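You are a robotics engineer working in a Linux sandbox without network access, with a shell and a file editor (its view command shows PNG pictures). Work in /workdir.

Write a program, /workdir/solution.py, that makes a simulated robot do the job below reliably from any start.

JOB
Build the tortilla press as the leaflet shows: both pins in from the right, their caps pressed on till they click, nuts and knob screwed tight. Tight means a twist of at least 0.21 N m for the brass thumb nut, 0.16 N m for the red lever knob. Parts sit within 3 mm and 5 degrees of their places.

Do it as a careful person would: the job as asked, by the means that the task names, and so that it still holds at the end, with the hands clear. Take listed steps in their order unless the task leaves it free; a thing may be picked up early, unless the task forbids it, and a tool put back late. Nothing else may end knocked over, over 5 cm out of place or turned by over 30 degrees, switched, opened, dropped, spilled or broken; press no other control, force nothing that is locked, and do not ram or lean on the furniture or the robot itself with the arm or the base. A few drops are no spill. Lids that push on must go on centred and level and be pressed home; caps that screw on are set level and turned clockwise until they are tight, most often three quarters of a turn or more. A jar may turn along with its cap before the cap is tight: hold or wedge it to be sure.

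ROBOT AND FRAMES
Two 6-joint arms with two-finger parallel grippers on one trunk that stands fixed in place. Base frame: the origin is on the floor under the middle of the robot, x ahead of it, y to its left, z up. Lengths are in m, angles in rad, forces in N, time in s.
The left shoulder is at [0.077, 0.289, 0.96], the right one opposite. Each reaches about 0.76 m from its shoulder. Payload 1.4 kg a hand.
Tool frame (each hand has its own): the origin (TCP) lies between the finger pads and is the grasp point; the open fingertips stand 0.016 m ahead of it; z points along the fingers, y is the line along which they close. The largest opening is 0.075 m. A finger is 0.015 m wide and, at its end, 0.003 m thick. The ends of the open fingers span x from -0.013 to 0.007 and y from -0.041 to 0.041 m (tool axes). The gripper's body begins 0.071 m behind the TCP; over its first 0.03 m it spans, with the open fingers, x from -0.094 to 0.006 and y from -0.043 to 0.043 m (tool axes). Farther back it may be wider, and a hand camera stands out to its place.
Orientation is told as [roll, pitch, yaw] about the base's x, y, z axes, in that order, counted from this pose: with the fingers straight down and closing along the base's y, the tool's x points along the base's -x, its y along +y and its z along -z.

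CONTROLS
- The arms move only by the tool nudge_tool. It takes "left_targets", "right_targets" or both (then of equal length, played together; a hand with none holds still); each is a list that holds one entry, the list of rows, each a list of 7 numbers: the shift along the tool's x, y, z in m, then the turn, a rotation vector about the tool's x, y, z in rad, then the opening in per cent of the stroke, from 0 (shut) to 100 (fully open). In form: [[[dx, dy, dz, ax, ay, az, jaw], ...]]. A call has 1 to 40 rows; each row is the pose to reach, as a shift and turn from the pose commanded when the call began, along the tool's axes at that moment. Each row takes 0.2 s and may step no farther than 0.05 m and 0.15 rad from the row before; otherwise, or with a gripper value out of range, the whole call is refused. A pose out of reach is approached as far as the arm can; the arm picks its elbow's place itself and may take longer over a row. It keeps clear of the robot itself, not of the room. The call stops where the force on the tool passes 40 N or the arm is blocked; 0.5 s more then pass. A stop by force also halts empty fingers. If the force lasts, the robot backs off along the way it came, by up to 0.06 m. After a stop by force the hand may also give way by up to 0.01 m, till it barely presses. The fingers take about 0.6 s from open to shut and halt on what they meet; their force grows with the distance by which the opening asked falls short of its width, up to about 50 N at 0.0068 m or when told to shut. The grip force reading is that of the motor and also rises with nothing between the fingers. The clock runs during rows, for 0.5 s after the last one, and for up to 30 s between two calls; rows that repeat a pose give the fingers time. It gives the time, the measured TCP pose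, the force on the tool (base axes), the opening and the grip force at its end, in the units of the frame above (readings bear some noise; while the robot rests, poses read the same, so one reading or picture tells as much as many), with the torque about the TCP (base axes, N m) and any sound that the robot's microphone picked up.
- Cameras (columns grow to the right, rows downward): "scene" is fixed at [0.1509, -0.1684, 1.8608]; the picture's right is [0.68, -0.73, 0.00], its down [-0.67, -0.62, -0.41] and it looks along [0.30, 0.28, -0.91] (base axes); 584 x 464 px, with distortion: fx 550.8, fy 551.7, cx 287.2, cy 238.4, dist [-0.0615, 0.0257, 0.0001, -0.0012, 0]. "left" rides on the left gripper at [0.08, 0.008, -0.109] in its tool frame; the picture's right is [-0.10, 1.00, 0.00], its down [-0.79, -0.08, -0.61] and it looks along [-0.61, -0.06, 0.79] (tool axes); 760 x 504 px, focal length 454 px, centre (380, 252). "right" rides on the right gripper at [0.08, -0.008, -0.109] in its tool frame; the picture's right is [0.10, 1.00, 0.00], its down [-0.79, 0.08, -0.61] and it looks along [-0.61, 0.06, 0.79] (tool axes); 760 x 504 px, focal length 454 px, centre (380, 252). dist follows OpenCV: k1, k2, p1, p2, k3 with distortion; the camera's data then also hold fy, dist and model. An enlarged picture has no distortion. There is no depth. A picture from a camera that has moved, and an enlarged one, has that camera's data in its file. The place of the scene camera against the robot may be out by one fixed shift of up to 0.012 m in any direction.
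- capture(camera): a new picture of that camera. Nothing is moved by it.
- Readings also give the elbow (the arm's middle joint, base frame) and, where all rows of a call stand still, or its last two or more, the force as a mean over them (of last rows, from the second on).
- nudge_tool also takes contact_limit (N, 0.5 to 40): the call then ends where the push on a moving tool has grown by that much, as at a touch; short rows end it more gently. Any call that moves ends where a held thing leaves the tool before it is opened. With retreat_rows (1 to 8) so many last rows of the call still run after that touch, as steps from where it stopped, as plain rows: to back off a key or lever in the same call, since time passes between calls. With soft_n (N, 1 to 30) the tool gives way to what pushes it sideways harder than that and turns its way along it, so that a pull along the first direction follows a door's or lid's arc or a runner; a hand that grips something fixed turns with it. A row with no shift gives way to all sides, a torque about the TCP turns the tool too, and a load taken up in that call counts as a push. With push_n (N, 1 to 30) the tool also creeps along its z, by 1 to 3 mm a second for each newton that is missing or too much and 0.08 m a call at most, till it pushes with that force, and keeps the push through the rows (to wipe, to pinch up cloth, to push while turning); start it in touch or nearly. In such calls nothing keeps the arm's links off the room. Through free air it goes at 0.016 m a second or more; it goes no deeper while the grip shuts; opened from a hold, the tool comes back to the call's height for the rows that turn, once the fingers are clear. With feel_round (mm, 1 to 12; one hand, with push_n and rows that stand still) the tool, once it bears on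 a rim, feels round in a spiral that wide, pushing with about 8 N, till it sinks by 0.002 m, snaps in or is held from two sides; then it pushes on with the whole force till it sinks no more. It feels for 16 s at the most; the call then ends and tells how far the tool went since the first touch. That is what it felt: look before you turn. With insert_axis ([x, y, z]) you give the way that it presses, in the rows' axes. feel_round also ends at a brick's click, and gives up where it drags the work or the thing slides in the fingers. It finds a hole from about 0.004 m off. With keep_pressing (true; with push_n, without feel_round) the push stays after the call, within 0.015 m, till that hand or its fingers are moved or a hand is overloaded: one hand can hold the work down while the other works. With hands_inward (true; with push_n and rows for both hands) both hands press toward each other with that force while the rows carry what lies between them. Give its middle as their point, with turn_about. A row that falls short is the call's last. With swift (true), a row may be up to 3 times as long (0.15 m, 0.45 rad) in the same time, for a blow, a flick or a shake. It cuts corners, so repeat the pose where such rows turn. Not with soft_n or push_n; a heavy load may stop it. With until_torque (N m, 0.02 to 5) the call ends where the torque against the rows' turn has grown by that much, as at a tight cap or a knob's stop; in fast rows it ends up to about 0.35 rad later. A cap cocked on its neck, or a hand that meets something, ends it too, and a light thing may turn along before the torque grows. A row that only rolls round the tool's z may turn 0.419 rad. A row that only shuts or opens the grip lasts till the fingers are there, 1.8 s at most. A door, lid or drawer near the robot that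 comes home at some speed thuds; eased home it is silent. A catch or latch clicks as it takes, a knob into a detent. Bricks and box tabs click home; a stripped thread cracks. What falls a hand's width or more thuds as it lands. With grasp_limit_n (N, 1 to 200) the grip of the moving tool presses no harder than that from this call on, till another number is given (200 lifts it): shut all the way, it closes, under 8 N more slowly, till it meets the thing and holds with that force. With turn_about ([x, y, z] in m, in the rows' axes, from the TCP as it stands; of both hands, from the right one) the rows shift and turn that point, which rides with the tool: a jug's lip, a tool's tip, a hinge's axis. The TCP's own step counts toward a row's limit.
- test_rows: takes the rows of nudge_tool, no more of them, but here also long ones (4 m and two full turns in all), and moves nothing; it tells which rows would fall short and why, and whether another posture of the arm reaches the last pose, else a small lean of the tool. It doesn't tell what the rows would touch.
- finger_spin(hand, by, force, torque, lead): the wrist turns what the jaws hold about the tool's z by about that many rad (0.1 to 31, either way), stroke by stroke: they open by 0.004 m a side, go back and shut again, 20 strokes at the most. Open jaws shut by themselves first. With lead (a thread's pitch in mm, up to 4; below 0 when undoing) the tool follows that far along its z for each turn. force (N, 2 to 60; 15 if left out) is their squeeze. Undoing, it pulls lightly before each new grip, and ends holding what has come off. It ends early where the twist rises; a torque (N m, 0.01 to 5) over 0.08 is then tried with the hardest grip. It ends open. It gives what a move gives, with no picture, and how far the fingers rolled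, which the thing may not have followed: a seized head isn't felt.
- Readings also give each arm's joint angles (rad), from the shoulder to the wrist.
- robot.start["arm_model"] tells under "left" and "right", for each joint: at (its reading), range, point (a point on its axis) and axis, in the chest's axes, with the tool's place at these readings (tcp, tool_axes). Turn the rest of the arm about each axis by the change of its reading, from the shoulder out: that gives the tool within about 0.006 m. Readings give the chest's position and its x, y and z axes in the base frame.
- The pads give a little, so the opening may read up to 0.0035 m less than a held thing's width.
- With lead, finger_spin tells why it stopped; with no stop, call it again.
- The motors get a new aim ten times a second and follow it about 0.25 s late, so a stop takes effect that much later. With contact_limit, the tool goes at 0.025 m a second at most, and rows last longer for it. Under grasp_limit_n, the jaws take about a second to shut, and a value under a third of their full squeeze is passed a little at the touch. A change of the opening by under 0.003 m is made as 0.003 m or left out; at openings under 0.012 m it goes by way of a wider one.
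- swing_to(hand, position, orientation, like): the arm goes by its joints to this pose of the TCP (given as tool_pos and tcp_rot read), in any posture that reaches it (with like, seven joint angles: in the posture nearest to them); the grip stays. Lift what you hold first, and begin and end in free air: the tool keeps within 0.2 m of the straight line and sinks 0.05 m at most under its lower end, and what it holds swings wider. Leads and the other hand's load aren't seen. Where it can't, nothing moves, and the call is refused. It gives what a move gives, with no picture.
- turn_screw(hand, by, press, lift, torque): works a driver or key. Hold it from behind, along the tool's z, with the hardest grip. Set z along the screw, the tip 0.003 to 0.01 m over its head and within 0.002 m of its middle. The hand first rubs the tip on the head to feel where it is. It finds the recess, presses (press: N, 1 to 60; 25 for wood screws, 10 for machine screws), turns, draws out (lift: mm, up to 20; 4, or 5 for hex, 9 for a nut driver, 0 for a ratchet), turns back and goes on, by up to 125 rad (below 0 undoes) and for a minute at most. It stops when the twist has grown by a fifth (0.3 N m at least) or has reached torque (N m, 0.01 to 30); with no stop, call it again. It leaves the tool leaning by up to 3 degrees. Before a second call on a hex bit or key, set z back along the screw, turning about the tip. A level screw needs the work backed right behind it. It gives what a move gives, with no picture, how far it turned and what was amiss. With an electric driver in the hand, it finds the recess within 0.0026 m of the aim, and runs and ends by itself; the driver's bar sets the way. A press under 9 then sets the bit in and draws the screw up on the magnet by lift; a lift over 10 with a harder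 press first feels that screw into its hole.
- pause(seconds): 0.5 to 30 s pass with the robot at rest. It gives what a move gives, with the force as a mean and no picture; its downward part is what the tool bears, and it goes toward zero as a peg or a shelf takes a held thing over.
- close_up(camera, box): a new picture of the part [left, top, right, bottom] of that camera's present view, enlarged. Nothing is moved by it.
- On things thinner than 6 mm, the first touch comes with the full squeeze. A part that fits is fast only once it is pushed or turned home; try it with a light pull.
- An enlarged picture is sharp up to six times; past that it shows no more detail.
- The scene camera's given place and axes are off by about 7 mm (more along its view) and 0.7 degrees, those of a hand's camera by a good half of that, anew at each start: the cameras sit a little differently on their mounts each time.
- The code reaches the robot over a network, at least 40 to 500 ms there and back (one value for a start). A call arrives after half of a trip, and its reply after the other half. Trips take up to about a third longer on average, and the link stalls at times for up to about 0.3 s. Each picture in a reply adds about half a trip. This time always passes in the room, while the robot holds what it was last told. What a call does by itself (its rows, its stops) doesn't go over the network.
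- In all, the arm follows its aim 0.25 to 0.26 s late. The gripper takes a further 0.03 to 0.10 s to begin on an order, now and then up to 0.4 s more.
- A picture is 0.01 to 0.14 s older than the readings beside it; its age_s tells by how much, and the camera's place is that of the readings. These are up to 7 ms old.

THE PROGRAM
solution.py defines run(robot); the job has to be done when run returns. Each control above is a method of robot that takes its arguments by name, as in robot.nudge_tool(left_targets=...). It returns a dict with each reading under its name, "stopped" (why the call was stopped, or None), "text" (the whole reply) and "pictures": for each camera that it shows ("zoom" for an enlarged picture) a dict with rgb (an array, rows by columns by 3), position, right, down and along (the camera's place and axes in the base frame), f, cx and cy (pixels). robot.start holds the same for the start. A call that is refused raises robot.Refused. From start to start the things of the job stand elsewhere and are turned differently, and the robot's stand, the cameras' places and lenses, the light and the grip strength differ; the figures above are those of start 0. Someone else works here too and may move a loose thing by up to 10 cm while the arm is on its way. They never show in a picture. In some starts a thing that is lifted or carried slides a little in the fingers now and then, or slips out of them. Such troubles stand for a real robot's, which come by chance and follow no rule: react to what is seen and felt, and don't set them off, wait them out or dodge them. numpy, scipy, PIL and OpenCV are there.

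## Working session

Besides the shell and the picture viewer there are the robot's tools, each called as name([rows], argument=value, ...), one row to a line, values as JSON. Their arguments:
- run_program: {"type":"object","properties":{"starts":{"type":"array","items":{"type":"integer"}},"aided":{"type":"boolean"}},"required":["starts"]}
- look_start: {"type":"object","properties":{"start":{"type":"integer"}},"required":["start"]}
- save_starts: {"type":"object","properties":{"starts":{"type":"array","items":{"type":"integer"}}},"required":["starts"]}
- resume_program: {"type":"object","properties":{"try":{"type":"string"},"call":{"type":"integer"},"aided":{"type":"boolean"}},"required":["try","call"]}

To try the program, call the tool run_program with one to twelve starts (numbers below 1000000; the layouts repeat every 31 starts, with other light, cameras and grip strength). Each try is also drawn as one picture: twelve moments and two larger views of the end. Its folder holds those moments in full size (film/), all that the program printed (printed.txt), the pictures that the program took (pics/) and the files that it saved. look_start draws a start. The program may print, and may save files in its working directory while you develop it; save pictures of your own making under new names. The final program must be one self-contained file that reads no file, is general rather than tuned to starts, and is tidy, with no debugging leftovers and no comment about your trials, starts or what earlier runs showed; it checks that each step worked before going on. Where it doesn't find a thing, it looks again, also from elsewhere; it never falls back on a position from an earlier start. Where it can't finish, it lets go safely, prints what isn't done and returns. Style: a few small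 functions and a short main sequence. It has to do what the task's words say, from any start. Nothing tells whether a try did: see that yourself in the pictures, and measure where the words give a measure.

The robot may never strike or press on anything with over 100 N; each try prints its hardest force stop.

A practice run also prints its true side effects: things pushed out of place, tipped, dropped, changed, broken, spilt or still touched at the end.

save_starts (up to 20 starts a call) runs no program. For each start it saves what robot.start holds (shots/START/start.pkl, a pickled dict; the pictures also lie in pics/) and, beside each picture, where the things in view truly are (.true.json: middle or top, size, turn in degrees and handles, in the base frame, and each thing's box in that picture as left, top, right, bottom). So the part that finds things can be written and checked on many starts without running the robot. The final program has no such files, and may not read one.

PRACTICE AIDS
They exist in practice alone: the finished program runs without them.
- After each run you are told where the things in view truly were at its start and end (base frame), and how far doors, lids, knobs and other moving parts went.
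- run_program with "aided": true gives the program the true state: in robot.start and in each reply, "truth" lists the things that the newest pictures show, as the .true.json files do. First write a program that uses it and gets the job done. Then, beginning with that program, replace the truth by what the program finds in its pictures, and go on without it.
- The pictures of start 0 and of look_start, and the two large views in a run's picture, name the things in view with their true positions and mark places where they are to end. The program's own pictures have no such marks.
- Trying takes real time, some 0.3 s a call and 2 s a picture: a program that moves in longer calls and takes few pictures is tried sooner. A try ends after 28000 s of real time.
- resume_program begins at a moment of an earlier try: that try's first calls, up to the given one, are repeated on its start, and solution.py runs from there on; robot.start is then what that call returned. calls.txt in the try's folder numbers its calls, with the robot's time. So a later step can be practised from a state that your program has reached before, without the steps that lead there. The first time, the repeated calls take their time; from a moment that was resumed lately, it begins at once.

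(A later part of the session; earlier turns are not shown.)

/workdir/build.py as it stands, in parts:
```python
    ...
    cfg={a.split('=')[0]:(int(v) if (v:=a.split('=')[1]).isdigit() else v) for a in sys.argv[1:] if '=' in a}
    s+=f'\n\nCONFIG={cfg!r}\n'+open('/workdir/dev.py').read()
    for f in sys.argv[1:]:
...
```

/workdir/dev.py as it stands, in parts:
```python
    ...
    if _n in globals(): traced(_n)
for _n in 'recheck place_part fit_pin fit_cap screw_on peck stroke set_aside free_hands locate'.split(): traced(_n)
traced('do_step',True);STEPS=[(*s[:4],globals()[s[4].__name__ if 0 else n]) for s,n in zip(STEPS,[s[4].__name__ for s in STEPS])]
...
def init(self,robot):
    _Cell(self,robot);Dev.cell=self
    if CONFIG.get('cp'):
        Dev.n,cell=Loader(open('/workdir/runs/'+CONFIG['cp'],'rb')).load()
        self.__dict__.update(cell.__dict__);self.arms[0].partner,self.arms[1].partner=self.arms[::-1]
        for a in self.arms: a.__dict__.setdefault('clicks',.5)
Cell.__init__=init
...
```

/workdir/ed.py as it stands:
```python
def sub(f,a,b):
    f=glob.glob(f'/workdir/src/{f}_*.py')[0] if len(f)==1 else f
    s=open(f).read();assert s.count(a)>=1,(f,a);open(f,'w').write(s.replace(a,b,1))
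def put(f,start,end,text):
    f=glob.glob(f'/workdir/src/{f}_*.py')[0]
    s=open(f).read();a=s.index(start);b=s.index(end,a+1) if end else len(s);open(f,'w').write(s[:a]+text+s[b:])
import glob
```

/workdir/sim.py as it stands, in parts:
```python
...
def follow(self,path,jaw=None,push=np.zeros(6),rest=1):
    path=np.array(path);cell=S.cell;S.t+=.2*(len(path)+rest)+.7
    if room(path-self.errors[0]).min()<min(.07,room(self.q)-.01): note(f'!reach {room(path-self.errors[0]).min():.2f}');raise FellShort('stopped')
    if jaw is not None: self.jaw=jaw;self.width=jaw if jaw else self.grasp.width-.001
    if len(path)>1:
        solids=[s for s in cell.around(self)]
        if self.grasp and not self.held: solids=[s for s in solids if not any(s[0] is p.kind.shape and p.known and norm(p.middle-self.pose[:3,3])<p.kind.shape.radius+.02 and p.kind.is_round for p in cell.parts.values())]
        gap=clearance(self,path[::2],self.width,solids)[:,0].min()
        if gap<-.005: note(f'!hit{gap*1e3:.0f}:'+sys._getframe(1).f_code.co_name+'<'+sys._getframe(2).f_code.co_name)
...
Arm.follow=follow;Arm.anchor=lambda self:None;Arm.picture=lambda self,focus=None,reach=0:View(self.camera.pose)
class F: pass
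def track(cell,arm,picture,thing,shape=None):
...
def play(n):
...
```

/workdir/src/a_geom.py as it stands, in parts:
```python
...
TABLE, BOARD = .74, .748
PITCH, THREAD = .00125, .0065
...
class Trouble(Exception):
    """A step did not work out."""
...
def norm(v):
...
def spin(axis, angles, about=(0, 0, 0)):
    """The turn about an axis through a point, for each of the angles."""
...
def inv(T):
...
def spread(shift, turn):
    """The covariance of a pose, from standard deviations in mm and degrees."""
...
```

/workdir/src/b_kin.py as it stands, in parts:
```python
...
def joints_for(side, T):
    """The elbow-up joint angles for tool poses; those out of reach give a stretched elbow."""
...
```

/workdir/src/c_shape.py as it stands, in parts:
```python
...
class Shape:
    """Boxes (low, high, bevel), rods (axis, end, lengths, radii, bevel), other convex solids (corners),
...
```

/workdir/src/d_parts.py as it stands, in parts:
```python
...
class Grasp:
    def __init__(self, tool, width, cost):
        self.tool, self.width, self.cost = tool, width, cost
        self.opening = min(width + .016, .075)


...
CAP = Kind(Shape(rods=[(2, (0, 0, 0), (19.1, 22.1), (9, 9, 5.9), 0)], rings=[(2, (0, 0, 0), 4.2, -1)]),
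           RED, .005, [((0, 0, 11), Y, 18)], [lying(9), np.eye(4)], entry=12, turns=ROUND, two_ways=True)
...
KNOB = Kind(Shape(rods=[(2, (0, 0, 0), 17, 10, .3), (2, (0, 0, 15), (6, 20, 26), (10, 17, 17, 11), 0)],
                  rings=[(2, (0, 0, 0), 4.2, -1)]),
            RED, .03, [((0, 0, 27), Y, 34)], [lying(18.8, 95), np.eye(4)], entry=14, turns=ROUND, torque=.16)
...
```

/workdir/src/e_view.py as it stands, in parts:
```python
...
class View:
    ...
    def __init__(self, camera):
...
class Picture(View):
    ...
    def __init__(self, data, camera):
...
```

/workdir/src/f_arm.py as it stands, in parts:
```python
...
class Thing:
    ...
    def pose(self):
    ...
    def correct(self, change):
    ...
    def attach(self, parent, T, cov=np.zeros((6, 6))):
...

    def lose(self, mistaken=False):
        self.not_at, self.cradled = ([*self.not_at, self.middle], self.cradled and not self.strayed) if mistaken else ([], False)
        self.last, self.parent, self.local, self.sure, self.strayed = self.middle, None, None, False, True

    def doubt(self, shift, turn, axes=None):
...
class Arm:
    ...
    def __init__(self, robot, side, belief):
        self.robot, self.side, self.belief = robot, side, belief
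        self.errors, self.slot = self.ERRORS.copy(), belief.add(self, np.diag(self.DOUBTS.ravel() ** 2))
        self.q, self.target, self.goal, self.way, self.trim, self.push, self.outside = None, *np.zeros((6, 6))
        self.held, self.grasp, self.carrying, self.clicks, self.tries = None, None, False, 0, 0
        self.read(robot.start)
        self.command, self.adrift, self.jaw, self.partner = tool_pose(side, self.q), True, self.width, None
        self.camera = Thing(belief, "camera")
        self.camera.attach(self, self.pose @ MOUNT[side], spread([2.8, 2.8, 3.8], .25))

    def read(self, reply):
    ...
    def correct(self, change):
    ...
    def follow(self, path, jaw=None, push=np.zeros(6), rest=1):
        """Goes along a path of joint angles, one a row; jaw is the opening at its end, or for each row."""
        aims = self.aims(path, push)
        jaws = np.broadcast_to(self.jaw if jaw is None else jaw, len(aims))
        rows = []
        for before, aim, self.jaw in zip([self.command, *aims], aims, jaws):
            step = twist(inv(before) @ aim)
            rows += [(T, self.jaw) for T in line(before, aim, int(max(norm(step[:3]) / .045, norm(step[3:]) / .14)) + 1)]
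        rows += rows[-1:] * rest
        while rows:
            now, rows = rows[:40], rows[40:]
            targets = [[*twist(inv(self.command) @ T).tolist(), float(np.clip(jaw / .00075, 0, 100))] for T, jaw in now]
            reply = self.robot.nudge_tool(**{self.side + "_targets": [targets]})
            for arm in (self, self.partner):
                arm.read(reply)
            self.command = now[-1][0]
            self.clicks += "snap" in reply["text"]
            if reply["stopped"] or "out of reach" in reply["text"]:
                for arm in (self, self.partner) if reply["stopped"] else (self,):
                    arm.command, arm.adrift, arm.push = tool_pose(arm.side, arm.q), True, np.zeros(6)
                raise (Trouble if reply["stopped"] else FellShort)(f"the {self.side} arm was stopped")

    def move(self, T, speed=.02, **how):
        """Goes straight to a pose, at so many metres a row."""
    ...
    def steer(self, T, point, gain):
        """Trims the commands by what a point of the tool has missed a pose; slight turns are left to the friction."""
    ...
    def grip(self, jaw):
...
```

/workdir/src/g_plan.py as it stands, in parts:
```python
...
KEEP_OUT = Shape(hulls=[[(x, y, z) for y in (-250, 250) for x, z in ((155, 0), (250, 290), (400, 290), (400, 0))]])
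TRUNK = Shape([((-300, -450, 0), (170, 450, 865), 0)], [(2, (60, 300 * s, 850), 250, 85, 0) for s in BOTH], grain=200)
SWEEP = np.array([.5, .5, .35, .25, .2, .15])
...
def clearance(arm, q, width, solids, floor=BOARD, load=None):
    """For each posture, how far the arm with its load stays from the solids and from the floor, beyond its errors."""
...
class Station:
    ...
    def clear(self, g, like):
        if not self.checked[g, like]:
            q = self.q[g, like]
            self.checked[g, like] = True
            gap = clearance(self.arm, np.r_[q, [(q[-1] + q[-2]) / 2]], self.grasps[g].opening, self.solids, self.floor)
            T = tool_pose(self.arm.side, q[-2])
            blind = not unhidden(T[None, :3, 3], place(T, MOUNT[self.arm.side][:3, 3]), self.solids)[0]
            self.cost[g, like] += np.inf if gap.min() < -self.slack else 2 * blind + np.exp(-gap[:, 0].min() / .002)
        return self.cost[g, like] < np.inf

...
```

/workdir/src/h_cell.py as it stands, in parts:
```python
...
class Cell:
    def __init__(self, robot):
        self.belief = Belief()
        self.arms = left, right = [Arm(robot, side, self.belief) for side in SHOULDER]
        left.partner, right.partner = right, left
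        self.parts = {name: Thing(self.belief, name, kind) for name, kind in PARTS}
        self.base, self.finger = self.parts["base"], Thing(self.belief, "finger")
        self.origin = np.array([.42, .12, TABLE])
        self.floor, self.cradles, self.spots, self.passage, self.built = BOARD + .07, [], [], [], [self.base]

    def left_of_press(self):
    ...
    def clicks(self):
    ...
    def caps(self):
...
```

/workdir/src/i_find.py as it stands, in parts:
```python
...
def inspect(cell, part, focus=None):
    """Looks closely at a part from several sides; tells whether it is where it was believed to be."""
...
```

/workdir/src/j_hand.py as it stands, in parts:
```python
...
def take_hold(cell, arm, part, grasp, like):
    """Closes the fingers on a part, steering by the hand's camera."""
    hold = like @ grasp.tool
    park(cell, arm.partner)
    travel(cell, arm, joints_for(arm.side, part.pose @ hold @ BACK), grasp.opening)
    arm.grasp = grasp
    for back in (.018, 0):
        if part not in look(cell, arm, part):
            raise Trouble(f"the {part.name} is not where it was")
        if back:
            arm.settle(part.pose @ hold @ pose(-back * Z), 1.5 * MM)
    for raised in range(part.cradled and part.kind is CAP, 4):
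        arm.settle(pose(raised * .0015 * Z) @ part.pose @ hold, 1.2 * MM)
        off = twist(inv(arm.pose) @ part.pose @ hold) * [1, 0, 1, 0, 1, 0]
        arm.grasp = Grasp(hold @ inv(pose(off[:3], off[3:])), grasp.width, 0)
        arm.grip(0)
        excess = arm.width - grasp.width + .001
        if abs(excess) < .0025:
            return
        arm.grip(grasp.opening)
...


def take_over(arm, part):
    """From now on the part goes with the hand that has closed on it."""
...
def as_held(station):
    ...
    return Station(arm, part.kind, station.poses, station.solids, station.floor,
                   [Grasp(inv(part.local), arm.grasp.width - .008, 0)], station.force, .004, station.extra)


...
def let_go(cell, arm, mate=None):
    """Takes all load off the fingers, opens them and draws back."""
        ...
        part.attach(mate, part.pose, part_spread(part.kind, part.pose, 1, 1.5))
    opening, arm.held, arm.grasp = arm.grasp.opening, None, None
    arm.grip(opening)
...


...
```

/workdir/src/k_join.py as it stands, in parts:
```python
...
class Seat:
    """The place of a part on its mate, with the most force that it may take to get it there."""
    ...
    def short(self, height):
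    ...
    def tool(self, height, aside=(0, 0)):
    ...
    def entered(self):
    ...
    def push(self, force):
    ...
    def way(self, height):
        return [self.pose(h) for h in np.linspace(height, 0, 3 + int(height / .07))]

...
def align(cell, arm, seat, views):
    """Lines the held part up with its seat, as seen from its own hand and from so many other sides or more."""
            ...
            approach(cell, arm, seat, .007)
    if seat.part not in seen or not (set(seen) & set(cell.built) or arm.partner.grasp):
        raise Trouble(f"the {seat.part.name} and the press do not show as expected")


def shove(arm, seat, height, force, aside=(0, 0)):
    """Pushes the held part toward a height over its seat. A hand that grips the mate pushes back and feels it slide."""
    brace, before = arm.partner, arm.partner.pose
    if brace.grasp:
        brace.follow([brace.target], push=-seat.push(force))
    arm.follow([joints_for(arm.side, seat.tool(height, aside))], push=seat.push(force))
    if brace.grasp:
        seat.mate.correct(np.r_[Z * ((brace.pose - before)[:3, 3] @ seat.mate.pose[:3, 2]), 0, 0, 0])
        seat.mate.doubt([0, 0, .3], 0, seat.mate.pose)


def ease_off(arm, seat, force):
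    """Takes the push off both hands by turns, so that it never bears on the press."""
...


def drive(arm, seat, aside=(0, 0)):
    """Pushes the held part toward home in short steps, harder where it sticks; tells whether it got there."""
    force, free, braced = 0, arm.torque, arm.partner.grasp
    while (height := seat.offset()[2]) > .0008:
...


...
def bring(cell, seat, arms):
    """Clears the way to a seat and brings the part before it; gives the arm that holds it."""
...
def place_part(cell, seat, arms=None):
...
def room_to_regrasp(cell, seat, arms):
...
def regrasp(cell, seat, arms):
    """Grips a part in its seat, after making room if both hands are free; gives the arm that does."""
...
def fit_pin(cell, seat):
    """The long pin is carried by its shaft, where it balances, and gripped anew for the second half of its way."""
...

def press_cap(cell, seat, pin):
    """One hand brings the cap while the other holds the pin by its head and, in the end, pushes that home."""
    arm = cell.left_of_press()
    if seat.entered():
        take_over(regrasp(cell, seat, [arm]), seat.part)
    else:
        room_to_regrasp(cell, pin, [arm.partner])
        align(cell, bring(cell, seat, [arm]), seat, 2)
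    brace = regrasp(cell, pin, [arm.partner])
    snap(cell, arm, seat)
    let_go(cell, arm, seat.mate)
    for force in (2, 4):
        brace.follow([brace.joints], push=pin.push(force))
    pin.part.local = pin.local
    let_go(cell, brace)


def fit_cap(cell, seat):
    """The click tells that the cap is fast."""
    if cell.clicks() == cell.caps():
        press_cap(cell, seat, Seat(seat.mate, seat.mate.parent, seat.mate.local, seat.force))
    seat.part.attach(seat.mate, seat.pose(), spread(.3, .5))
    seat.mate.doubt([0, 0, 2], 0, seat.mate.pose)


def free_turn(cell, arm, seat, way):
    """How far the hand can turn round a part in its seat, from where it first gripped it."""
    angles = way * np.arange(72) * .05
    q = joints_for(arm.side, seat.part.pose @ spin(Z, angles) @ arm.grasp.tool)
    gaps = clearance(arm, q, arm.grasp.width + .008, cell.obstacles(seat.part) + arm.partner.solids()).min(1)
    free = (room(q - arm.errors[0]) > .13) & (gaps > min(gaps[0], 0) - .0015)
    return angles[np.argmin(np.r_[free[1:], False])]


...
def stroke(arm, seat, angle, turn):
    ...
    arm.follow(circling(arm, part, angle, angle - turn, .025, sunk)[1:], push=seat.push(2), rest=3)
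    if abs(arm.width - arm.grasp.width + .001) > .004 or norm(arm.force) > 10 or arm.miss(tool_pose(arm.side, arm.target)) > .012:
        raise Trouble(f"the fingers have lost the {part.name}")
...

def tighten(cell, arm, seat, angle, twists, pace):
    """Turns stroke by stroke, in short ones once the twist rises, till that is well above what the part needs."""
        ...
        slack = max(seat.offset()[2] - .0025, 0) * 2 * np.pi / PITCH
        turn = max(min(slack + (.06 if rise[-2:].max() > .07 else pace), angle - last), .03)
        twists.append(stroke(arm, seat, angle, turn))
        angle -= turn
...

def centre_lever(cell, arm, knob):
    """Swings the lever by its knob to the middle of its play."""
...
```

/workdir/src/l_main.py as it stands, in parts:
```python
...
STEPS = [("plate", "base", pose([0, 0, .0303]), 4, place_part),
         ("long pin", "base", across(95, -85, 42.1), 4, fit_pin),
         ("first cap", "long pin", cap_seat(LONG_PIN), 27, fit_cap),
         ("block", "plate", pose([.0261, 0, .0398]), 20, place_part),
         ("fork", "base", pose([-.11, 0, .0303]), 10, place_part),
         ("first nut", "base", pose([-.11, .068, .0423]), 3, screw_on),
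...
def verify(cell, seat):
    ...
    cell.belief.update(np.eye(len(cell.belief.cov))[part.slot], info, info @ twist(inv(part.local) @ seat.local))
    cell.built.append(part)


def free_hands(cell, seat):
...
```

```bash
cd /workdir; cat > e6.py <<'E'
from ed import *
sub('g','TRUNK = Shape([((-300, -450, 0), (170, 450, 865), 0)], [(2,','TRUNK = Shape([((-300, -450, 0), (170, 450, 865), 0), ((-300, -60, 0), (10, 60, 1500), 0)],\n              [(2,')
sub('d','''    def __init__(self, tool, width, cost):
        self.tool, self.width, self.cost = tool, width, cost
        self.opening = min(width + .016, .075)''','''    def __init__(self, tool, width, cost=0., play=.016):
        self.tool, self.width, self.cost = tool, width, cost
        self.opening = min(width + play, .075)''')
sub('j','[Grasp(inv(part.local), arm.grasp.width - .008, 0)]','[Grasp(inv(part.local), arm.grasp.width, play=.008)]')
sub('j','grasp.width, 0)\n        arm.grip(0)','grasp.width)\n        arm.grip(0)')
sub('g','''            q = self.q[g, like]
            self.checked[g, like] = True
            gap = clearance(self.arm, np.r_[q, [(q[-1] + q[-2]) / 2]], self.grasps[g].opening, self.solids, self.floor)
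''','''            q, grasp = self.q[g, like], self.grasps[g]
            self.checked[g, like] = True
            gap = np.r_[clearance(self.arm, np.r_[q, [(q[-1] + q[-2]) / 2]], grasp.opening, self.solids, self.floor),
                        clearance(self.arm, q[-2], grasp.width, self.solids, self.floor)]
''')
sub('k','''        return [self.pose(h) for h in np.linspace(height, 0, 3 + int(height / .07))]''',
'''        """The part's poses from a height to home; a cap needs room to be pressed beyond."""
        return [self.pose(h) for h in np.linspace(height, -.002 * (self.part.kind is CAP), 3 + int(height / .07))]''')
# the braced pin follows the hand
sub('f','self.held, self.grasp, self.carrying, self.clicks, self.tries = None, None, False, 0, 0','self.held, self.braced, self.grasp, self.carrying, self.clicks, self.tries = None, None, None, False, 0, 0')
sub('f','''        self.correct(np.zeros(24))

''','''        before = self.pose if self.braced else None
        self.correct(np.zeros(24))
        if self.braced:
            self.braced.slide((self.pose - before)[:3, 3])

''')
sub('f','''    def lose(self''','''    def slide(self, shift):
        """Follows a shift along its own axis only."""
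        self.correct(np.r_[Z * (shift @ self.pose[:3, 2]), 0, 0, 0])
        self.doubt([0, 0, .2], 0, self.pose)

    def lose(self''')
sub('f','''            for arm in (self, self.partner):
                arm.read(reply)
''','''            for arm in (self, self.partner):
                arm.outside = arm.outside * (not reply["stopped"])
                arm.read(reply)
''')
put('k','def shove','def ease_off','''def shove(arm, seat, height, force, aside=(0, 0)):
    """Pushes the held part toward a height over its seat. A hand that braces the mate pushes back."""
    goal, brace = seat.tool(height, aside), arm.partner
    if brace.braced:
        brace.follow([brace.target], push=-seat.push(force))
    arm.follow([joints_for(arm.side, goal)], push=seat.push(force))


''')
sub('k','arm.torque, arm.partner.grasp','arm.torque, arm.partner.braced')
sub('k','or arm.partner.grasp):','or arm.partner.braced):')
sub('j','opening, arm.held, arm.grasp = arm.grasp.opening, None, None','opening, arm.held, arm.braced, arm.grasp = arm.grasp.opening, None, None, None')
put('k','def press_cap','def free_turn','''def press_cap(cell, seat, pin):
    """One hand brings the cap while the other holds the pin by its head and, in the end, pushes that home."""
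    arm = cell.left_of_press()
    if arm.tries:
        pin.part.doubt([0, 0, 3 * arm.tries], 0, pin.part.pose)
        inspect(cell, pin.part, pin.part.pose[:3, 3])
        fit_pin(cell, pin)
    pin = Seat(pin.part, pin.mate, pin.local, seat.force)
    if seat.entered():
        take_over(regrasp(cell, seat, [arm]), seat.part)
    else:
        room_to_regrasp(cell, pin, [arm.partner])
        align(cell, bring(cell, seat, [arm]), seat, 2)
    brace = regrasp(cell, pin, [arm.partner])
    brace.braced = pin.part
    snap(cell, arm, seat)
    let_go(cell, arm, seat.mate)
    for force in (2, 4):
        brace.follow([brace.joints], push=pin.push(force))
    let_go(cell, brace)
    pin.part.local = pin.local


def fit_cap(cell, seat):
    """The click tells that the cap is fast."""
    if cell.clicks() == cell.caps():
        press_cap(cell, seat, cell.seats[seat.mate])
    seat.part.attach(seat.mate, seat.pose(), spread(.3, .5))
    seat.mate.doubt([0, 0, 2], 0, seat.mate.pose)


''')
sub('h','self.built = BOARD + .07, [], [], [], [self.base]','self.built = BOARD + .07, [], [], [], [self.base]\n        self.seats = {}')
sub('l','    cell.built.append(part)\n','    cell.built.append(part)\n    cell.seats[part] = seat\n')
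sub('k','norm(arm.force) > 10','norm(arm.force) > 15')
sub('k','''        turn = max(min(slack + (.06 if rise[-2:].max() > .07 else pace), angle - last), .03)
''','''        step = .04 if rise[-2:].max() > need else .06 if rise[-2:].max() > .07 else pace
        turn = max(min(slack + step, angle - last), .03)
''')
put('k','def centre_lever',None,'''def centre_lever(cell, seat):
    """Swings the lever by its knob to the middle of its play."""
    knob, lever = seat.part, seat.mate
    for _ in range(6):
        lever.doubt(0, [0, 0, 1.5], lever.pose)
        inspect(cell, knob)
        aside = (inv(cell.base.pose) @ knob.pose)[1, 3]
        if abs(aside) < .002:
            return
        arm = regrasp(cell, seat, cell.arms)
        swing = spin(Z, -aside / seat.local[0, 3], lever.pose[:3, 3])
        goal = swing @ arm.pose
        for gain in (0, .8, .6):
            arm.steer(goal, .01 * Z, gain)
            arm.move(goal)
        lever.local = inv(lever.parent.pose) @ swing @ lever.pose
        let_go(cell, arm)
    raise Trouble("the lever stays off the middle")


def screw_on(cell, seat):
    """Sets a part on its thread and tightens it, then tries its tightness with a new grip."""
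    if not seat.entered():
        place_part(cell, seat.short(THREAD))
        seat.part.doubt([0, 0, 2], 0)
    arm, angle, twists = regrasp(cell, seat, cell.arms), 0, [0]
    for pace in (.25, .1):
        angle = tighten(cell, arm, seat, angle, twists, pace)
    let_go(cell, arm)
    if seat.part.kind is KNOB:
        centre_lever(cell, seat)
''')
E
python e6.py; cat sim.py sims.sh; cat src/e_view.py
```

```text
"""sim.py layouts... : dry run of the whole job with an ideal robot (no physics, no pictures). layout+100*k = perturbed."""
from tpaint import *
import sys,time,traceback,lib
G=vars(lib)
NAMES={'press base':['base'],'pressing plate':['plate'],'pressure block':['block'],'lever fork':['fork'],'press lever':['lever'],'long pin':['long pin'],'short pin':['short pin'],'red pin cap':['first cap','second cap'],'brass thumb nut':['first nut','second nut'],'red lever knob':['knob']}
class Fake: pass
class S: out=[];t=0;cell=None;verbose=False;hits=set()
def note(x):
    S.out.append(x)
    if S.verbose: print(x,flush=True)
def follow(self,path,jaw=None,push=np.zeros(6),rest=1):
    path=np.array(path);cell=S.cell;S.t+=.2*(len(path)+rest)+.7
    if room(path-self.errors[0]).min()<min(.07,room(self.q)-.01): note(f'!reach {room(path-self.errors[0]).min():.2f}');raise FellShort('stopped')
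    if jaw is not None: self.jaw=jaw;self.width=jaw if jaw else self.grasp.width-.001
    if len(path)>1:
        solids=[s for s in cell.around(self)]
        if self.grasp and not self.held: solids=[s for s in solids if not any(s[0] is p.kind.shape and p.known and norm(p.middle-self.pose[:3,3])<p.kind.shape.radius+.02 and p.kind.is_round for p in cell.parts.values())]
        gap=clearance(self,path[::2],self.width,solids)[:,0].min()
        if gap<-.005: note(f'!hit{gap*1e3:.0f}:'+sys._getframe(1).f_code.co_name+'<'+sys._getframe(2).f_code.co_name)
    self.errors[1:]=0;self.q=path[-1]-self.errors[0];self.correct(np.zeros(24));self.push=push;self.target=path[-1];self.force=np.zeros(3)
Arm.follow=follow;Arm.anchor=lambda self:None;Arm.picture=lambda self,focus=None,reach=0:View(self.camera.pose)
class F: pass
def track(cell,arm,picture,thing,shape=None):
    fit=Fit.__new__(Fit);e=fit.edges=Edges(picture,thing.kind.shape,thing.pose,blockers(cell,arm,thing))
    fit.hidden=len(e.at)<20;fit.good=not fit.hidden
    if fit.good:
        rates=adjoint(inv(thing.pose))@(thing.rates()-arm.camera.rates());rates[5]*=not thing.kind.is_round
        fit.trust=.75*e.trust;fit.found=np.zeros(len(e.at))
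        cell.belief.update(rates,*fit.evidence())
    return fit
def tilt(arm): return f"{np.degrees(np.arccos(min(1,-arm.pose[2,2]))):.0f}"
def wrap_fn(name,after):
    f=G[name]
    def g(*a,**k):
        r=f(*a,**k);after(r,*a);return r
    G[name]=g
def put_down(cell,station):
    arm,part=station.arm,station.arm.held
    T=station.poses[-1]@G['carry'](cell,station);arm.move(T@inv(part.local));note(f'>{tilt(arm)}@'+','.join(f'{x*1e3:.0f}' for x in place(inv(cell.base.pose),part.middle)));G['let_go'](cell,arm)
def snap(cell,arm,seat): G['peck'](cell,arm,seat.short(.005));arm.move(seat.tool(0));arm.clicks+=1;note(f'brace{tilt(arm.partner)}')
_stroke=G['stroke']
def stroke(arm,seat,angle,turn):
    _stroke(arm,seat,angle,turn);return .6*(seat.offset()[2]<1e-5)
def survey(cell):
    for arm in cell.arms[::-1]: park(cell,arm)
    cell.floor=BOARD
def hunt(cell,part,near): raise Trouble('lost '+part.name)
G.update(track=track,recheck=lambda *a:False,way_round=lambda *a:2,put_down=put_down,snap=snap,stroke=stroke,survey=survey,hunt=hunt,print=lambda *a:note('\n   !!'+' '.join(a)+('' if isinstance(sys.exc_info()[1],Trouble) else traceback.format_exc()[-600:])))
wrap_fn('take_hold',lambda r,cell,arm,part,*a:note(f'{part.name[0]}{part.name[-3:]}:{arm.side[0].upper()}{tilt(arm)}'))
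wrap_fn('align',lambda r,cell,arm,seat,*a:note(f'={tilt(arm)}~{seat.doubt()*1e3:.1f}'))
wrap_fn('aim_camera',lambda r,*a:r or note('noview'))
wrap_fn('verify',lambda r,*a:note('|'))
_go=G['go_back']
def go_back(cell,arm,part,angle,first):
    if not S.out[-1].startswith('sw'): note(f'sw{first-angle:.1f}')
    _go(cell,arm,part,angle,first)
G['go_back']=go_back
def make(n):
    s=n%100;rng=np.random.default_rng(n)
    r=Fake();r.start=pickle.load(open(f'shots/{s}/start.pkl','rb'));cell=Cell(r);left={k:list(v) for k,v in NAMES.items()}
    big=n>=100
    for arm in cell.arms: arm.errors[0]+=rng.normal(size=6)*Arm.DOUBTS[0]*big;arm.correct(np.zeros(24))
    shift=pose(rng.normal(size=3)*[.012,.015,0]*big)
    for t in truth(s):
        if left.get(t['name']):
            k,P=from_truth(t);part=cell.parts[left[t['name']].pop(0)]
            if big: P=shift@(spin(Z,rng.normal()*.06,t['centre']) if k not in CRADLES else np.eye(4))@P
            if k is KNOB and big: P=spin(Z,rng.uniform(0,6.3),place(P,k.shape.middle))@P
            part.attach(None,P,part_spread(k,P,5,3))
    cell.origin=np.r_[cell.base.middle[:2],TABLE]
    return cell
def play(n):
    S.cell=cell=make(n);S.out=[];S.t=0;t0=time.process_time();G['Cell']=lambda robot:cell
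    missing=[p.name for p in cell.parts.values() if not p.known]
    if missing: note(f'MISSING {missing}')
    try: G['run'](None)
    except Exception: note(traceback.format_exc()[-700:])
    return f'{n} {"OK" if len(cell.built)==12 else "FAIL"} cpu{time.process_time()-t0:.0f} t{S.t:.0f} '+' '.join(S.out)
def upto(n,k):
    """cell with the first k steps taken as done"""
    S.cell=cell=make(n);cell.floor=BOARD;S.out=[]
    for arm in cell.arms: follow(arm,[np.array([.7*np.sign(SHOULDER[arm.side][1]),-.1,0,-.3,0,0])])
    for name,mate,local,force,join in STEPS[:k]:
        p=cell.parts[name]
        if not p.cradled: cell.spots.append(spot_under(p))
        else: cell.cradles.append((CRADLES[p.kind],p.pose))
        p.cradled=False;p.attach(cell.parts[mate],cell.parts[mate].pose@local,spread(.5,.3));cell.built.append(p);cell.arms[0].clicks+=p.kind is CAP
    name,mate,local,force,join=STEPS[k]
    return cell,Seat(cell.parts[name],cell.parts[mate],local,force)
if __name__=='__main__':
    S.verbose='-v' in sys.argv
    for n in [int(a) for a in sys.argv[1:] if a.isdigit()]: print(play(n),flush=True)
#!/bin/bash
# sims.sh OUT layouts... : dry runs on two cores
cd /workdir; export OMP_NUM_THREADS=1; out=$1; shift; rm -f $out
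printf '%s\n' "$@" | xargs -P ${P:-2} -n 1 nice python sim.py >> $out 2>&1

# ---------------------------------------------------------------- pictures

class View:
    size, f, centre = np.array([760, 504]), 453.5, np.array([380, 252])

    def __init__(self, camera):
        self.camera = camera

    def project(self, points):
        return points[..., :2] / np.maximum(points[..., 2:], .01) * self.f + self.centre

    def inside(self, pixels):
        return ((pixels > 3) & (pixels < self.size - 4)).all(-1)


class Picture(View):
    BINS = 8

    def __init__(self, data, camera):
        self.rgb, self.f, self.centre = data["rgb"], data["f"], np.array([data["cx"], data["cy"]])
        self.size, self.camera, self.maps = np.array(self.rgb.shape[1::-1]), camera, {}
        self.soft = cv2.GaussianBlur(self.rgb.astype(np.float32) + 30, (0, 0), .8)
        self.free, self.blockers = np.ones(self.size[::-1] + 2, np.uint8), []

    def blank(self, solids, margin):
        """Strikes out the places where these solids show, so that nothing else is found there."""
        self.blockers += solids
        for shape, T in solids:
            for corners in shape.solids:
                points = place(inv(self.camera) @ T, corners)
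                if points[:, 2].min() > .01:
                    rim = cv2.convexHull(np.int32(self.project(points) + 1.5))
                    cv2.fillConvexPoly(self.free, rim, 0)
                    cv2.polylines(self.free, [rim], True, 0, margin)

    def explain(self, solids):
        """Wipes the edges of these solids off the edge maps, so that what lies on them stands out."""
        self.edge_maps(2)
        self.blockers += solids
        rest = np.ones(self.size[::-1], np.uint8)
        for shape, T in solids:
            edges = Edges(self, shape, T, [solid for solid in self.blockers if solid[1] is not T])
            cv2.polylines(rest, np.int32(edges.pixels[:, None] + edges.tangents[:, None] * [[-3], [3]] + .5), False, 0, 4)
        self.maps, self.ridges = {0: [m * rest for m in self.maps[0]]}, self.ridges[rest[tuple(self.ridges.T)] > 0]

    def index(self, pixels):
        at = np.clip(pixels + 1.5, 0, self.size + 1).astype(int)
        return at[..., 1], at[..., 0]

    def edge_maps(self, blur):
        """For each direction, how near an edge of that direction is, less what is usual thereabouts."""
        if 0 not in self.maps:
            gx, gy = (cv2.Sobel(np.log(self.soft), cv2.CV_32F, dx, 1 - dx, scale=1 / 8) for dx in (1, 0))
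            xx, yy, xy = (cv2.GaussianBlur((a * b).sum(2), (0, 0), 1) for a, b in ((gx, gx), (gy, gy), (gx, gy)))
            power, angle = np.hypot(xx - yy, 2 * xy), np.arctan2(2 * xy, xx - yy)
            power = 120 * power / (power + .035 ** 2)
            self.ridges = np.argwhere((power > 40) & ((power == cv2.dilate(power, np.ones((1, 3)))) | (power == cv2.dilate(power, np.ones((3, 1))))))
            self.angle = cv2.phase(*(cv2.GaussianBlur(a, (0, 0), 2) for a in (xx - yy, 2 * xy))) / 2
            self.maps[0] = [np.uint8(power * np.maximum(np.cos(angle - k * 2 * np.pi / self.BINS), 0) ** 3)
                            for k in range(self.BINS)]
        if blur not in self.maps:
            disc = cv2.getStructuringElement(cv2.MORPH_ELLIPSE, (2 * (blur // 2) + 1,) * 2)
            near = [cv2.GaussianBlur(cv2.dilate(m, disc), (0, 0), blur / 2) for m in self.maps[0]]
            self.maps[blur] = np.array([np.pad(np.int8(m) - np.int8(cv2.blur(m, (41, 41)) // 2), 1) for m in near])
        return self.maps[blur]

    def edge_score(self, pixels, tangents, blur):
        k = np.round(np.arctan2(tangents[..., 0], -tangents[..., 1]) * self.BINS / np.pi).astype(int) % self.BINS
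        return self.edge_maps(blur)[(k, *self.index(pixels))] * np.float32(1 / 120)

    def edges_on_levels(self, heights):
        """Random points of the picture's edges, and the headings there, were they to lie at these heights."""
        self.edge_maps(2)
        ridges = self.ridges[self.free[self.index(self.ridges[:, ::-1])] > 0]
        rows, columns = ridges[RANDOM.integers(0, len(ridges), len(heights))].T
        angles, ends = self.angle[rows, columns], []
        for k in (0, 1):
            rays = np.c_[(np.c_[columns - k * np.sin(angles), rows + k * np.cos(angles)] - self.centre) / self.f, 1 + 0 * rows] @ self.camera[:3, :3].T
            ends.append(self.camera[:2, 3] + rays[:, :2] * ((heights - self.camera[2, 3]) / np.minimum(rays[:, 2], -.01))[:, None])
        return ends[0], np.arctan2(*(ends[1] - ends[0]).T[::-1])

    def paint_score(self, pixels, paint):
        """How well the colours at these pixels agree with a paint (logs of red over green and green over blue)."""
        if paint not in self.maps:
            tint = -np.diff(np.log(np.maximum(self.soft - 22, 1)), axis=2)
            miss = norm(tint - np.clip(tint @ paint / norm(paint) ** 2, .55, 1.3)[..., None] * paint)
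            self.maps[paint] = np.pad(np.uint8(255 * np.exp(-.5 * (miss / (.1 + .07 * norm(paint))) ** 2)), 1)
        return (self.maps[paint] * self.free)[self.index(pixels)].mean(-1) / 255

    def edges_near(self, pixels, normals, reach=5):
        """Offsets along each normal, and the weight of the edge found there, if any."""
        steps = np.arange(-reach - 1.5, reach + 2, .5)
        profile = 0
        for k in (-1.5, 0, 1.5):
            at = (pixels + k * normals[:, ::-1] * [1, -1])[:, None] + normals[:, None] * steps[:, None]
            profile += cv2.remap(self.soft, np.float32(at), None, cv2.INTER_CUBIC, borderMode=cv2.BORDER_REPLICATE) / 3
        slope = norm(profile[:, 2:] - profile[:, :-2])
        a, b, c = slope[:, :-2], slope[:, 1:-1], slope[:, 2:]
        peak = (b > a) & (b >= c)
        offsets = steps[2:-2] + np.where(peak, .25 * (c - a) / np.maximum(2 * b - a - c, 1e-9), 0)
        contrast = b / profile[:, 2:-2].mean(2)
        return offsets, peak * contrast ** 2 / (contrast ** 2 + .04 ** 2)


def unhidden(points, eye, solids):
    """Which points the eye sees past the solids, each a shape and its pose."""
    free = np.ones(len(points), bool)
    for shape, T in solids:
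        to_middle = place(T, shape.middle) - eye
        near = free & (norm(np.cross(unit(points - eye), to_middle)) < shape.radius)
        if near.any():
            free[near] = ~shape.hides(place(inv(T), points[near]), place(inv(T), eye))
    return free


class Edges:
    """The visible edges of a shape in a picture, and how they move with a change of its pose."""

    def __init__(self, picture, shape, T, solids):
        eye, seen = picture.camera[:3, 3], inv(picture.camera) @ T
        at, along, weights, rows = shape.outline(place(inv(T), eye))
        p = place(seen, at)
        tangents = (picture.project(place(seen, at + along * 1e-4)) - picture.project(p)) * 1e4
        keep = picture.inside(picture.project(p)) & (p[:, 2] > .03) & (norm(tangents) * p[:, 2] > .25 * picture.f)
        keep[keep] = unhidden(place(T, at[keep]), eye, [(shape, T), *solids])
        self.at, p, self.tangents, self.weights = at[keep], p[keep], unit(tangents[keep]), weights[keep]
        self.pixels, self.normals, self.scale = picture.project(p), self.tangents[:, ::-1] * [1, -1], picture.f / p[:, 2]
        rates = ((self.normals @ np.eye(2, 3) - np.outer((self.normals * p[:, :2]).sum(1) / p[:, 2], Z))
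                 * self.scale[:, None]) @ seen[:3, :3]
        self.rates, self.rows = np.c_[rates, np.cross(self.at, rates)], rows[keep]
        self.faults = np.hypot(.3, self.scale * shape.fault)
        self.seen, self.shown = seen, self.weights.sum() / weights[~shape.hides(at, place(inv(T), eye))].sum().clip(.1)
        self.trust = min(.25, 40 / max(len(p), 1)) / (.4 ** 2 + (self.scale * .2 * MM) ** 2)

    def evidence(self, trust, found):
        """What edges found at these offsets tell, allowing for a bias along each stretch and for faults of the whole model."""
        at, rows, faults, rates, trust, found = (a[trust > 0] for a in (self.at, self.rows, self.faults, self.rates, trust, found))
        biases = (rows[:, None] == rows) * np.exp(-cdist(at, at) / .04) * np.outer(faults, faults)
        weighted = np.linalg.solve(np.eye(len(at)) + trust[:, None] * biases, trust[:, None] * rates).T
        info, middle = weighted @ rates, at.sum(0) / max(len(at), 1)
        ray = middle - inv(self.seen)[:3, 3]
        A = adjoint(frame(middle, ray + [.01, .02, .03], ray))
        damping = inv(np.eye(6) + info @ A @ spread([.15, .15, 7 * norm(ray)], .15) @ A.T)
        return damping @ info, damping @ weighted @ found


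def sample(weights, count):
    return np.searchsorted(np.cumsum(weights), (np.arange(count) + .5) / count * weights.sum())


def swarm(score, members, blurs, elite=40):
    """Breeds the members toward a better score, on ever sharper edge maps."""
    least = members.std(0) * .015
    for blur in blurs:
        best = members[np.argsort(-score(members, blur))[:elite]]
        steps = (best[RANDOM.integers(0, elite, 700)] - best[RANDOM.integers(0, elite, 700)]) * .45
        members = np.r_[best, best[RANDOM.integers(0, elite, 700)] + steps + RANDOM.normal(size=steps.shape) * least]
    return members[0]


def rough_fit(picture, edges, prior):
    """The change of pose, drawn from the prior, that best lays the edges on those of the picture."""
    pick = sample(edges.weights, 220)
    root = np.linalg.cholesky(prior + np.eye(6) * 1e-12)
    at = edges.at[pick]
    moves = np.array([np.broadcast_to(axis, at.shape) for axis in np.eye(3)] + [np.cross(axis, at) for axis in np.eye(3)])
    p = place(edges.seen, at)
    flow = (picture.project(p + 1e-4 * moves @ edges.seen[:3, :3].T) - edges.pixels[pick]) * 1e4
    flow = np.float32(root.T @ flow.reshape(6, -1))
    doubt = np.sqrt(np.mean(np.sum((edges.rates[pick] @ root) ** 2, axis=1)))

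    def score(members, blur):
        pixels = np.float32(edges.pixels[pick]) + (np.float32(members) @ flow).reshape(len(members), -1, 2)
        return picture.edge_score(pixels, edges.tangents[pick], blur).mean(1) - .003 * (members ** 2).sum(1)

    blurs = [blur for blur in (14, 8, 8, 4, 4) if blur < 2 * doubt] + [2, 2]
    return root @ swarm(score, RANDOM.normal(size=(500 * len(blurs), 6)), blurs)


class Fit:
    """A shape fitted to a picture, starting from a pose and the covariance of that pose."""

    def __init__(self, picture, shape, T, prior, solids):
        self.change, self.share, self.merit, self.pose, self.good = np.zeros(6), 0., 0., T, False
        weight = inv(prior + np.eye(6) * 1e-12)
        for width in (None, 2, 1.3, 1):
            edges = Edges(picture, shape, nudged(T, self.change), solids)
            self.hidden = len(edges.at) < 20
            if self.hidden:
                return
            if width is None:
                self.change = rough_fit(picture, edges, prior)
            else:
                self.refine(picture, edges, weight, width)
        self.scores = picture.edge_score(edges.pixels, edges.tangents, 2)
        self.pose, self.edges, self.merit = nudged(T, self.change), edges, np.average(self.scores, weights=edges.weights)
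        self.good = self.share > .42 and self.merit > .33

    def evidence(self):
        return self.edges.evidence(self.trust, self.found)

    def refine(self, picture, edges, weight, width):
        offsets, strengths = picture.edges_near(edges.pixels, edges.normals)
        offsets = offsets + (edges.rates @ self.change)[:, None]
        width = width * np.maximum(1, edges.scale[:, None] * .3 * MM)
        for _ in range(6):
            likely = strengths * np.exp(-.5 * ((offsets - (edges.rates @ self.change)[:, None]) / width) ** 2)
            total = likely.sum(1) + 1e-9
            self.found, matched = (likely * offsets).sum(1) / total, total / (total + .25)
            self.trust, self.share = matched * edges.trust, matched.mean()
            weighted = edges.rates.T * self.trust
            self.change = np.linalg.solve(weighted @ edges.rates + weight, weighted @ self.found)


def candidates(picture, kind, rest, allowed):
    """Poses on the table at which the part's top edges and colour best agree with the picture."""
    to_camera = inv(picture.camera)
    rest = pose(-place(rest, kind.shape.middle) * [1, 1, 0]) @ rest
    eye = place(inv(rest), Z * 9)
    at, along, weights, _ = kind.shape.outline(eye)
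    seen = ~kind.shape.hides(at, eye) & (abs(along @ rest[2, :3]) < .9)
    at, along = place(rest, at[seen]), along[seen] @ rest[:3, :3].T
    pick = np.unique(sample(weights[seen], 90))
    core = place(rest, kind.core[:12])
    points = np.float32(np.r_[at[pick], at[pick] + along[pick] * MM, core])

    def poses(members):
        T = spin(Z, members[:, 2])
        T[:, :2, 3] = members[:, :2]
        return T

    def score(members, blur):
        first, second, inner = np.split(picture.project(place(np.float32(to_camera @ poses(members)), points)),
                                        [len(pick), 2 * len(pick)], axis=1)
        return picture.edge_score(first, second - first, blur).mean(1) + .25 * picture.paint_score(inner, kind.paint)

    k = RANDOM.integers(0, len(at), 120000)
    spots, headings = picture.edges_on_levels(at[k, 2])
    turns = headings - np.arctan2(along[k, 1], along[k, 0]) + np.pi * (k % 2)
    members = np.c_[spots - (spin(Z, turns) @ np.c_[at[k], 0 * k, ][..., None])[:, :2, 0], turns]
    members = members[allowed(members[:, :2])]
    members = members[picture.paint_score(picture.project(place(to_camera @ poses(members), core[:6])), kind.paint) > .15][:10000]
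    steps = np.array([.004, .004, .004 / kind.shape.radius])
    for blur, kept in ((8, 50), (4, 30), (4, 15), (4, 8), (2, 4), (2, 3)):
        if len(members):
            best = distinct(members[np.argsort(-score(members, blur))], steps * 3, kept)
            moves = spin(Z, best[:, 2])[:, :3, :3] @ (RANDOM.normal(size=(60, *best.shape)) * steps * blur / 8)[..., None]
            moves[:20] = np.stack([np.cos(best[:, 2]), np.sin(best[:, 2]), 0 * best[:, 2]], 1)[..., None] * RANDOM.normal(size=(20, len(best), 1, 1)) * kind.shape.radius / 4
            moves[:5, :, 2] = np.pi
            members = np.r_[best, best + [0, 0, np.pi], (best + moves[..., 0]).reshape(-1, 3)]
    return poses(members[:3]) @ rest


def distinct(ranked, apart, count):
    best = []
    while len(ranked) and len(best) < count:
        best.append(ranked[0])
        ranked = ranked[(abs(wrap(ranked - ranked[0])) > apart).any(1)]
    return np.array(best)
```

```bash
cd /workdir; python - <<'E'
from ed import *
sub('/workdir/dev.py',"for a in self.arms: a.__dict__.setdefault('clicks',.5)","""for a in self.arms: a.__dict__.setdefault('braced',None)
        for name,mate,local,force,_ in STEPS: self.seats.setdefault(self.parts[name],Seat(self.parts[name],self.parts[mate],local,force))""")
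sub('/workdir/dev.py',"'recheck place_part","'centre_lever recheck place_part")
sub('/workdir/sim.py',"cell.built.append(p);","cell.built.append(p);cell.seats[p]=Seat(p,cell.parts[mate],local,force);")
E
timeout 570 ./sims.sh /tmp/s1 1 8 0 2 3 5 6 7; cat /tmp/s1 | cut -c1-900
```

```text
8 OK cpu134 t2982 pate:L15 >15@-4,-194,34 pate:L15 =15~0.3 | lpin:L33 >32@23,-188,15 lpin:L2 =0~0.5 lpin:L15 | fcap:L30 >33@40,52,61 fcap:R45 =45~0.5 lpin:L45 =45~0.5 brace45 | bock:L15 =15~0.2 | fork:L60 >60@-7,-224,55 fork:L30 >30@28,-262,55 fork:L45 =45~0.2 | fnut:L45 =45~0.3 fnut:L52 sw0.4 | snut:L45 =45~0.3 snut:L52 sw1.1 | lver:L15 >15@18,-331,27 lver:L15 =15~0.3 | spin:L30 >37@47,-261,15 spin:L4 =15~0.5 | scap:R15 =61~0.4 spin:L64 =61~0.3 brace64 | knob:L32 =67~0.4 knob:L15 sw3.8 |
1 OK cpu151 t2383 pate:L0 >0@-1,-237,34 pate:L0 =0~0.3 | lpin:R0 >2@64,38,59 lpin:L2 =15~0.5 lpin:L15 | fcap:R0 >0@40,52,61 fcap:R45 =47~0.3 lpin:L45 =47~0.3 brace45 | bock:L0 =0~0.2 | fork:R45 >45@-11,53,99 fork:L30 =30~0.2 | fnut:R45 =45~0.2 fnut:R52 sw1.4 | snut:L15 =15~0.3 snut:L60 sw1.2 | lver:L15 >15@40,-242,27 lver:L15 =15~0.2 | spin:L30 >37@18,-368,16 spin:L29 =33~0.5 | scap:R15 =61~0.4 spin:L61 =61~0.4 brace61 | knob:R35 =60~0.3 knob:L15 sw3.8 |
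2 OK cpu137 t2535 pate:L45 =45~0.4 | fork:R60 >60@-41,1,117 lpin:R30 =52~0.5 lpin:R52 noview | fcap:R15 >15@-108,-30,39 fcap:L45 =52~0.4 lpin:R52 =52~0.4 brace52 | fork:L45 >45@-3,186,55 bock:L45 =45~0.3 | fork:L30 =30~0.2 | fnut:L45 =45~0.2 fnut:L60 sw1.9 noview | snut:R30 =30~0.3 snut:R60 sw1.8 | lver:L30 =30~0.3 | spin:R45 =47~0.3 | scap:R0 >15@-121,-281,17 scap:L45 =45~0.3 spin:R75 =45~0.3 brace75 | knob:R25 =75~0.3 knob:L67 sw0.6 |
0 OK cpu211 t2562 pate:L30 >30@13,245,34 pate:L30 =30~0.3 | fork:R60 >60@-57,1,117 lpin:R30 =52~0.5 lpin:R60 | fork:L30 >30@-32,285,55 fcap:R30 >41@-108,0,39 fcap:L15 =33~0.4 lpin:R60 =33~0.4 brace60 | bock:L30 =30~0.2 | fork:L15 =15~0.2 | fnut:L30 =30~0.2 fnut:L15 sw1.5 | snut:R30 =30~0.2 snut:R52 sw2.2 !reach 0.05 
   !!second nut: stopped snut:R52 sw0.3 !reach 0.05 
   !!second nut: stopped snut:R52 sw0.3 !reach 0.05 
   !!second nut: stopped snut:R45 sw0.3 | lver:L30 =30~0.3 | spin:R45 =47~0.4 | scap:R0 >15@-134,-153,17 scap:L30 =30~0.3 spin:R76 =30~0.3 brace76 | knob:R25 =75~0.3 knob:L52 sw1.6 |
3 OK cpu215 t2357 pate:L15 =15~0.3 | fork:R45 >45@-41,0,117 lpin:R15 =33~0.6 lpin:R47 | fcap:R0 >0@117,-224,17 fcap:R45 >45@-108,-30,39 fcap:L0 =15~0.4 lpin:R47 =15~0.4 brace47 | fork:L30 >30@-51,161,55 bock:L15 =15~0.2 | fork:L15 =15~0.3 | fnut:L30 =30~0.3 fnut:L15 sw1.5 | snut:R30 =30~0.3 snut:R45 sw2.5 | lver:L30 =30~0.3 | spin:R45 =47~0.4 | scap:R0 >15@-136,-162,17 scap:L0 =0~0.3 spin:R76 =0~0.3 brace76 | knob:R10 >10@-114,-325,24 knob:R35 =60~0.3 knob:L52 sw2.1 |
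5 FAIL cpu168 t2419 pate:L15 =15~0.4 | fork:R45 >45@-57,-0,117 lpin:R30 =41~0.5 lpin:R52 | fcap:L30 =30~0.4 lpin:R52 =30~0.4 brace52 | fork:L30 >30@66,181,55 bock:L0 =0~0.2 | fork:L30 =30~0.2 | fnut:L15 =15~0.3 fnut:L15 sw1.7 | snut:R30 =30~0.4 snut:L15 sw2.4 | lver:L30 =30~0.3 | spin:R45 =45~0.4 | scap:L30 =30~0.3 spin:R76 =30~0.3 brace76 | knob:L5 >5@-110,214,25 knob:L35 =60~0.3 knob:L37 sw2.9 !reach -0.01 
   !!knob: stopped knob:L37 sw0.8 !reach -0.01 
   !!knob: stopped knob:L45 sw0.7 !reach 0.07 
   !!knob: stopped knob:L37 sw0.8 !reach -0.01 
   !!knob: stopped knob:L37 sw0.8 !reach -0.04 
   !!knob: stopped knob:L45 sw0.7 !reach 0.07 
   !!knob: stopped knob:L37 sw0.8 !reach -0.01 
   !!knob: stopped knob:L45 sw0.7 !reach 0.07 
   !!knob: stopped knob:L45 sw0.7 !reach 0.07 
   !!knob: stopped 
   !!Stopped: the knob could not be fitted. Not done: knob
```

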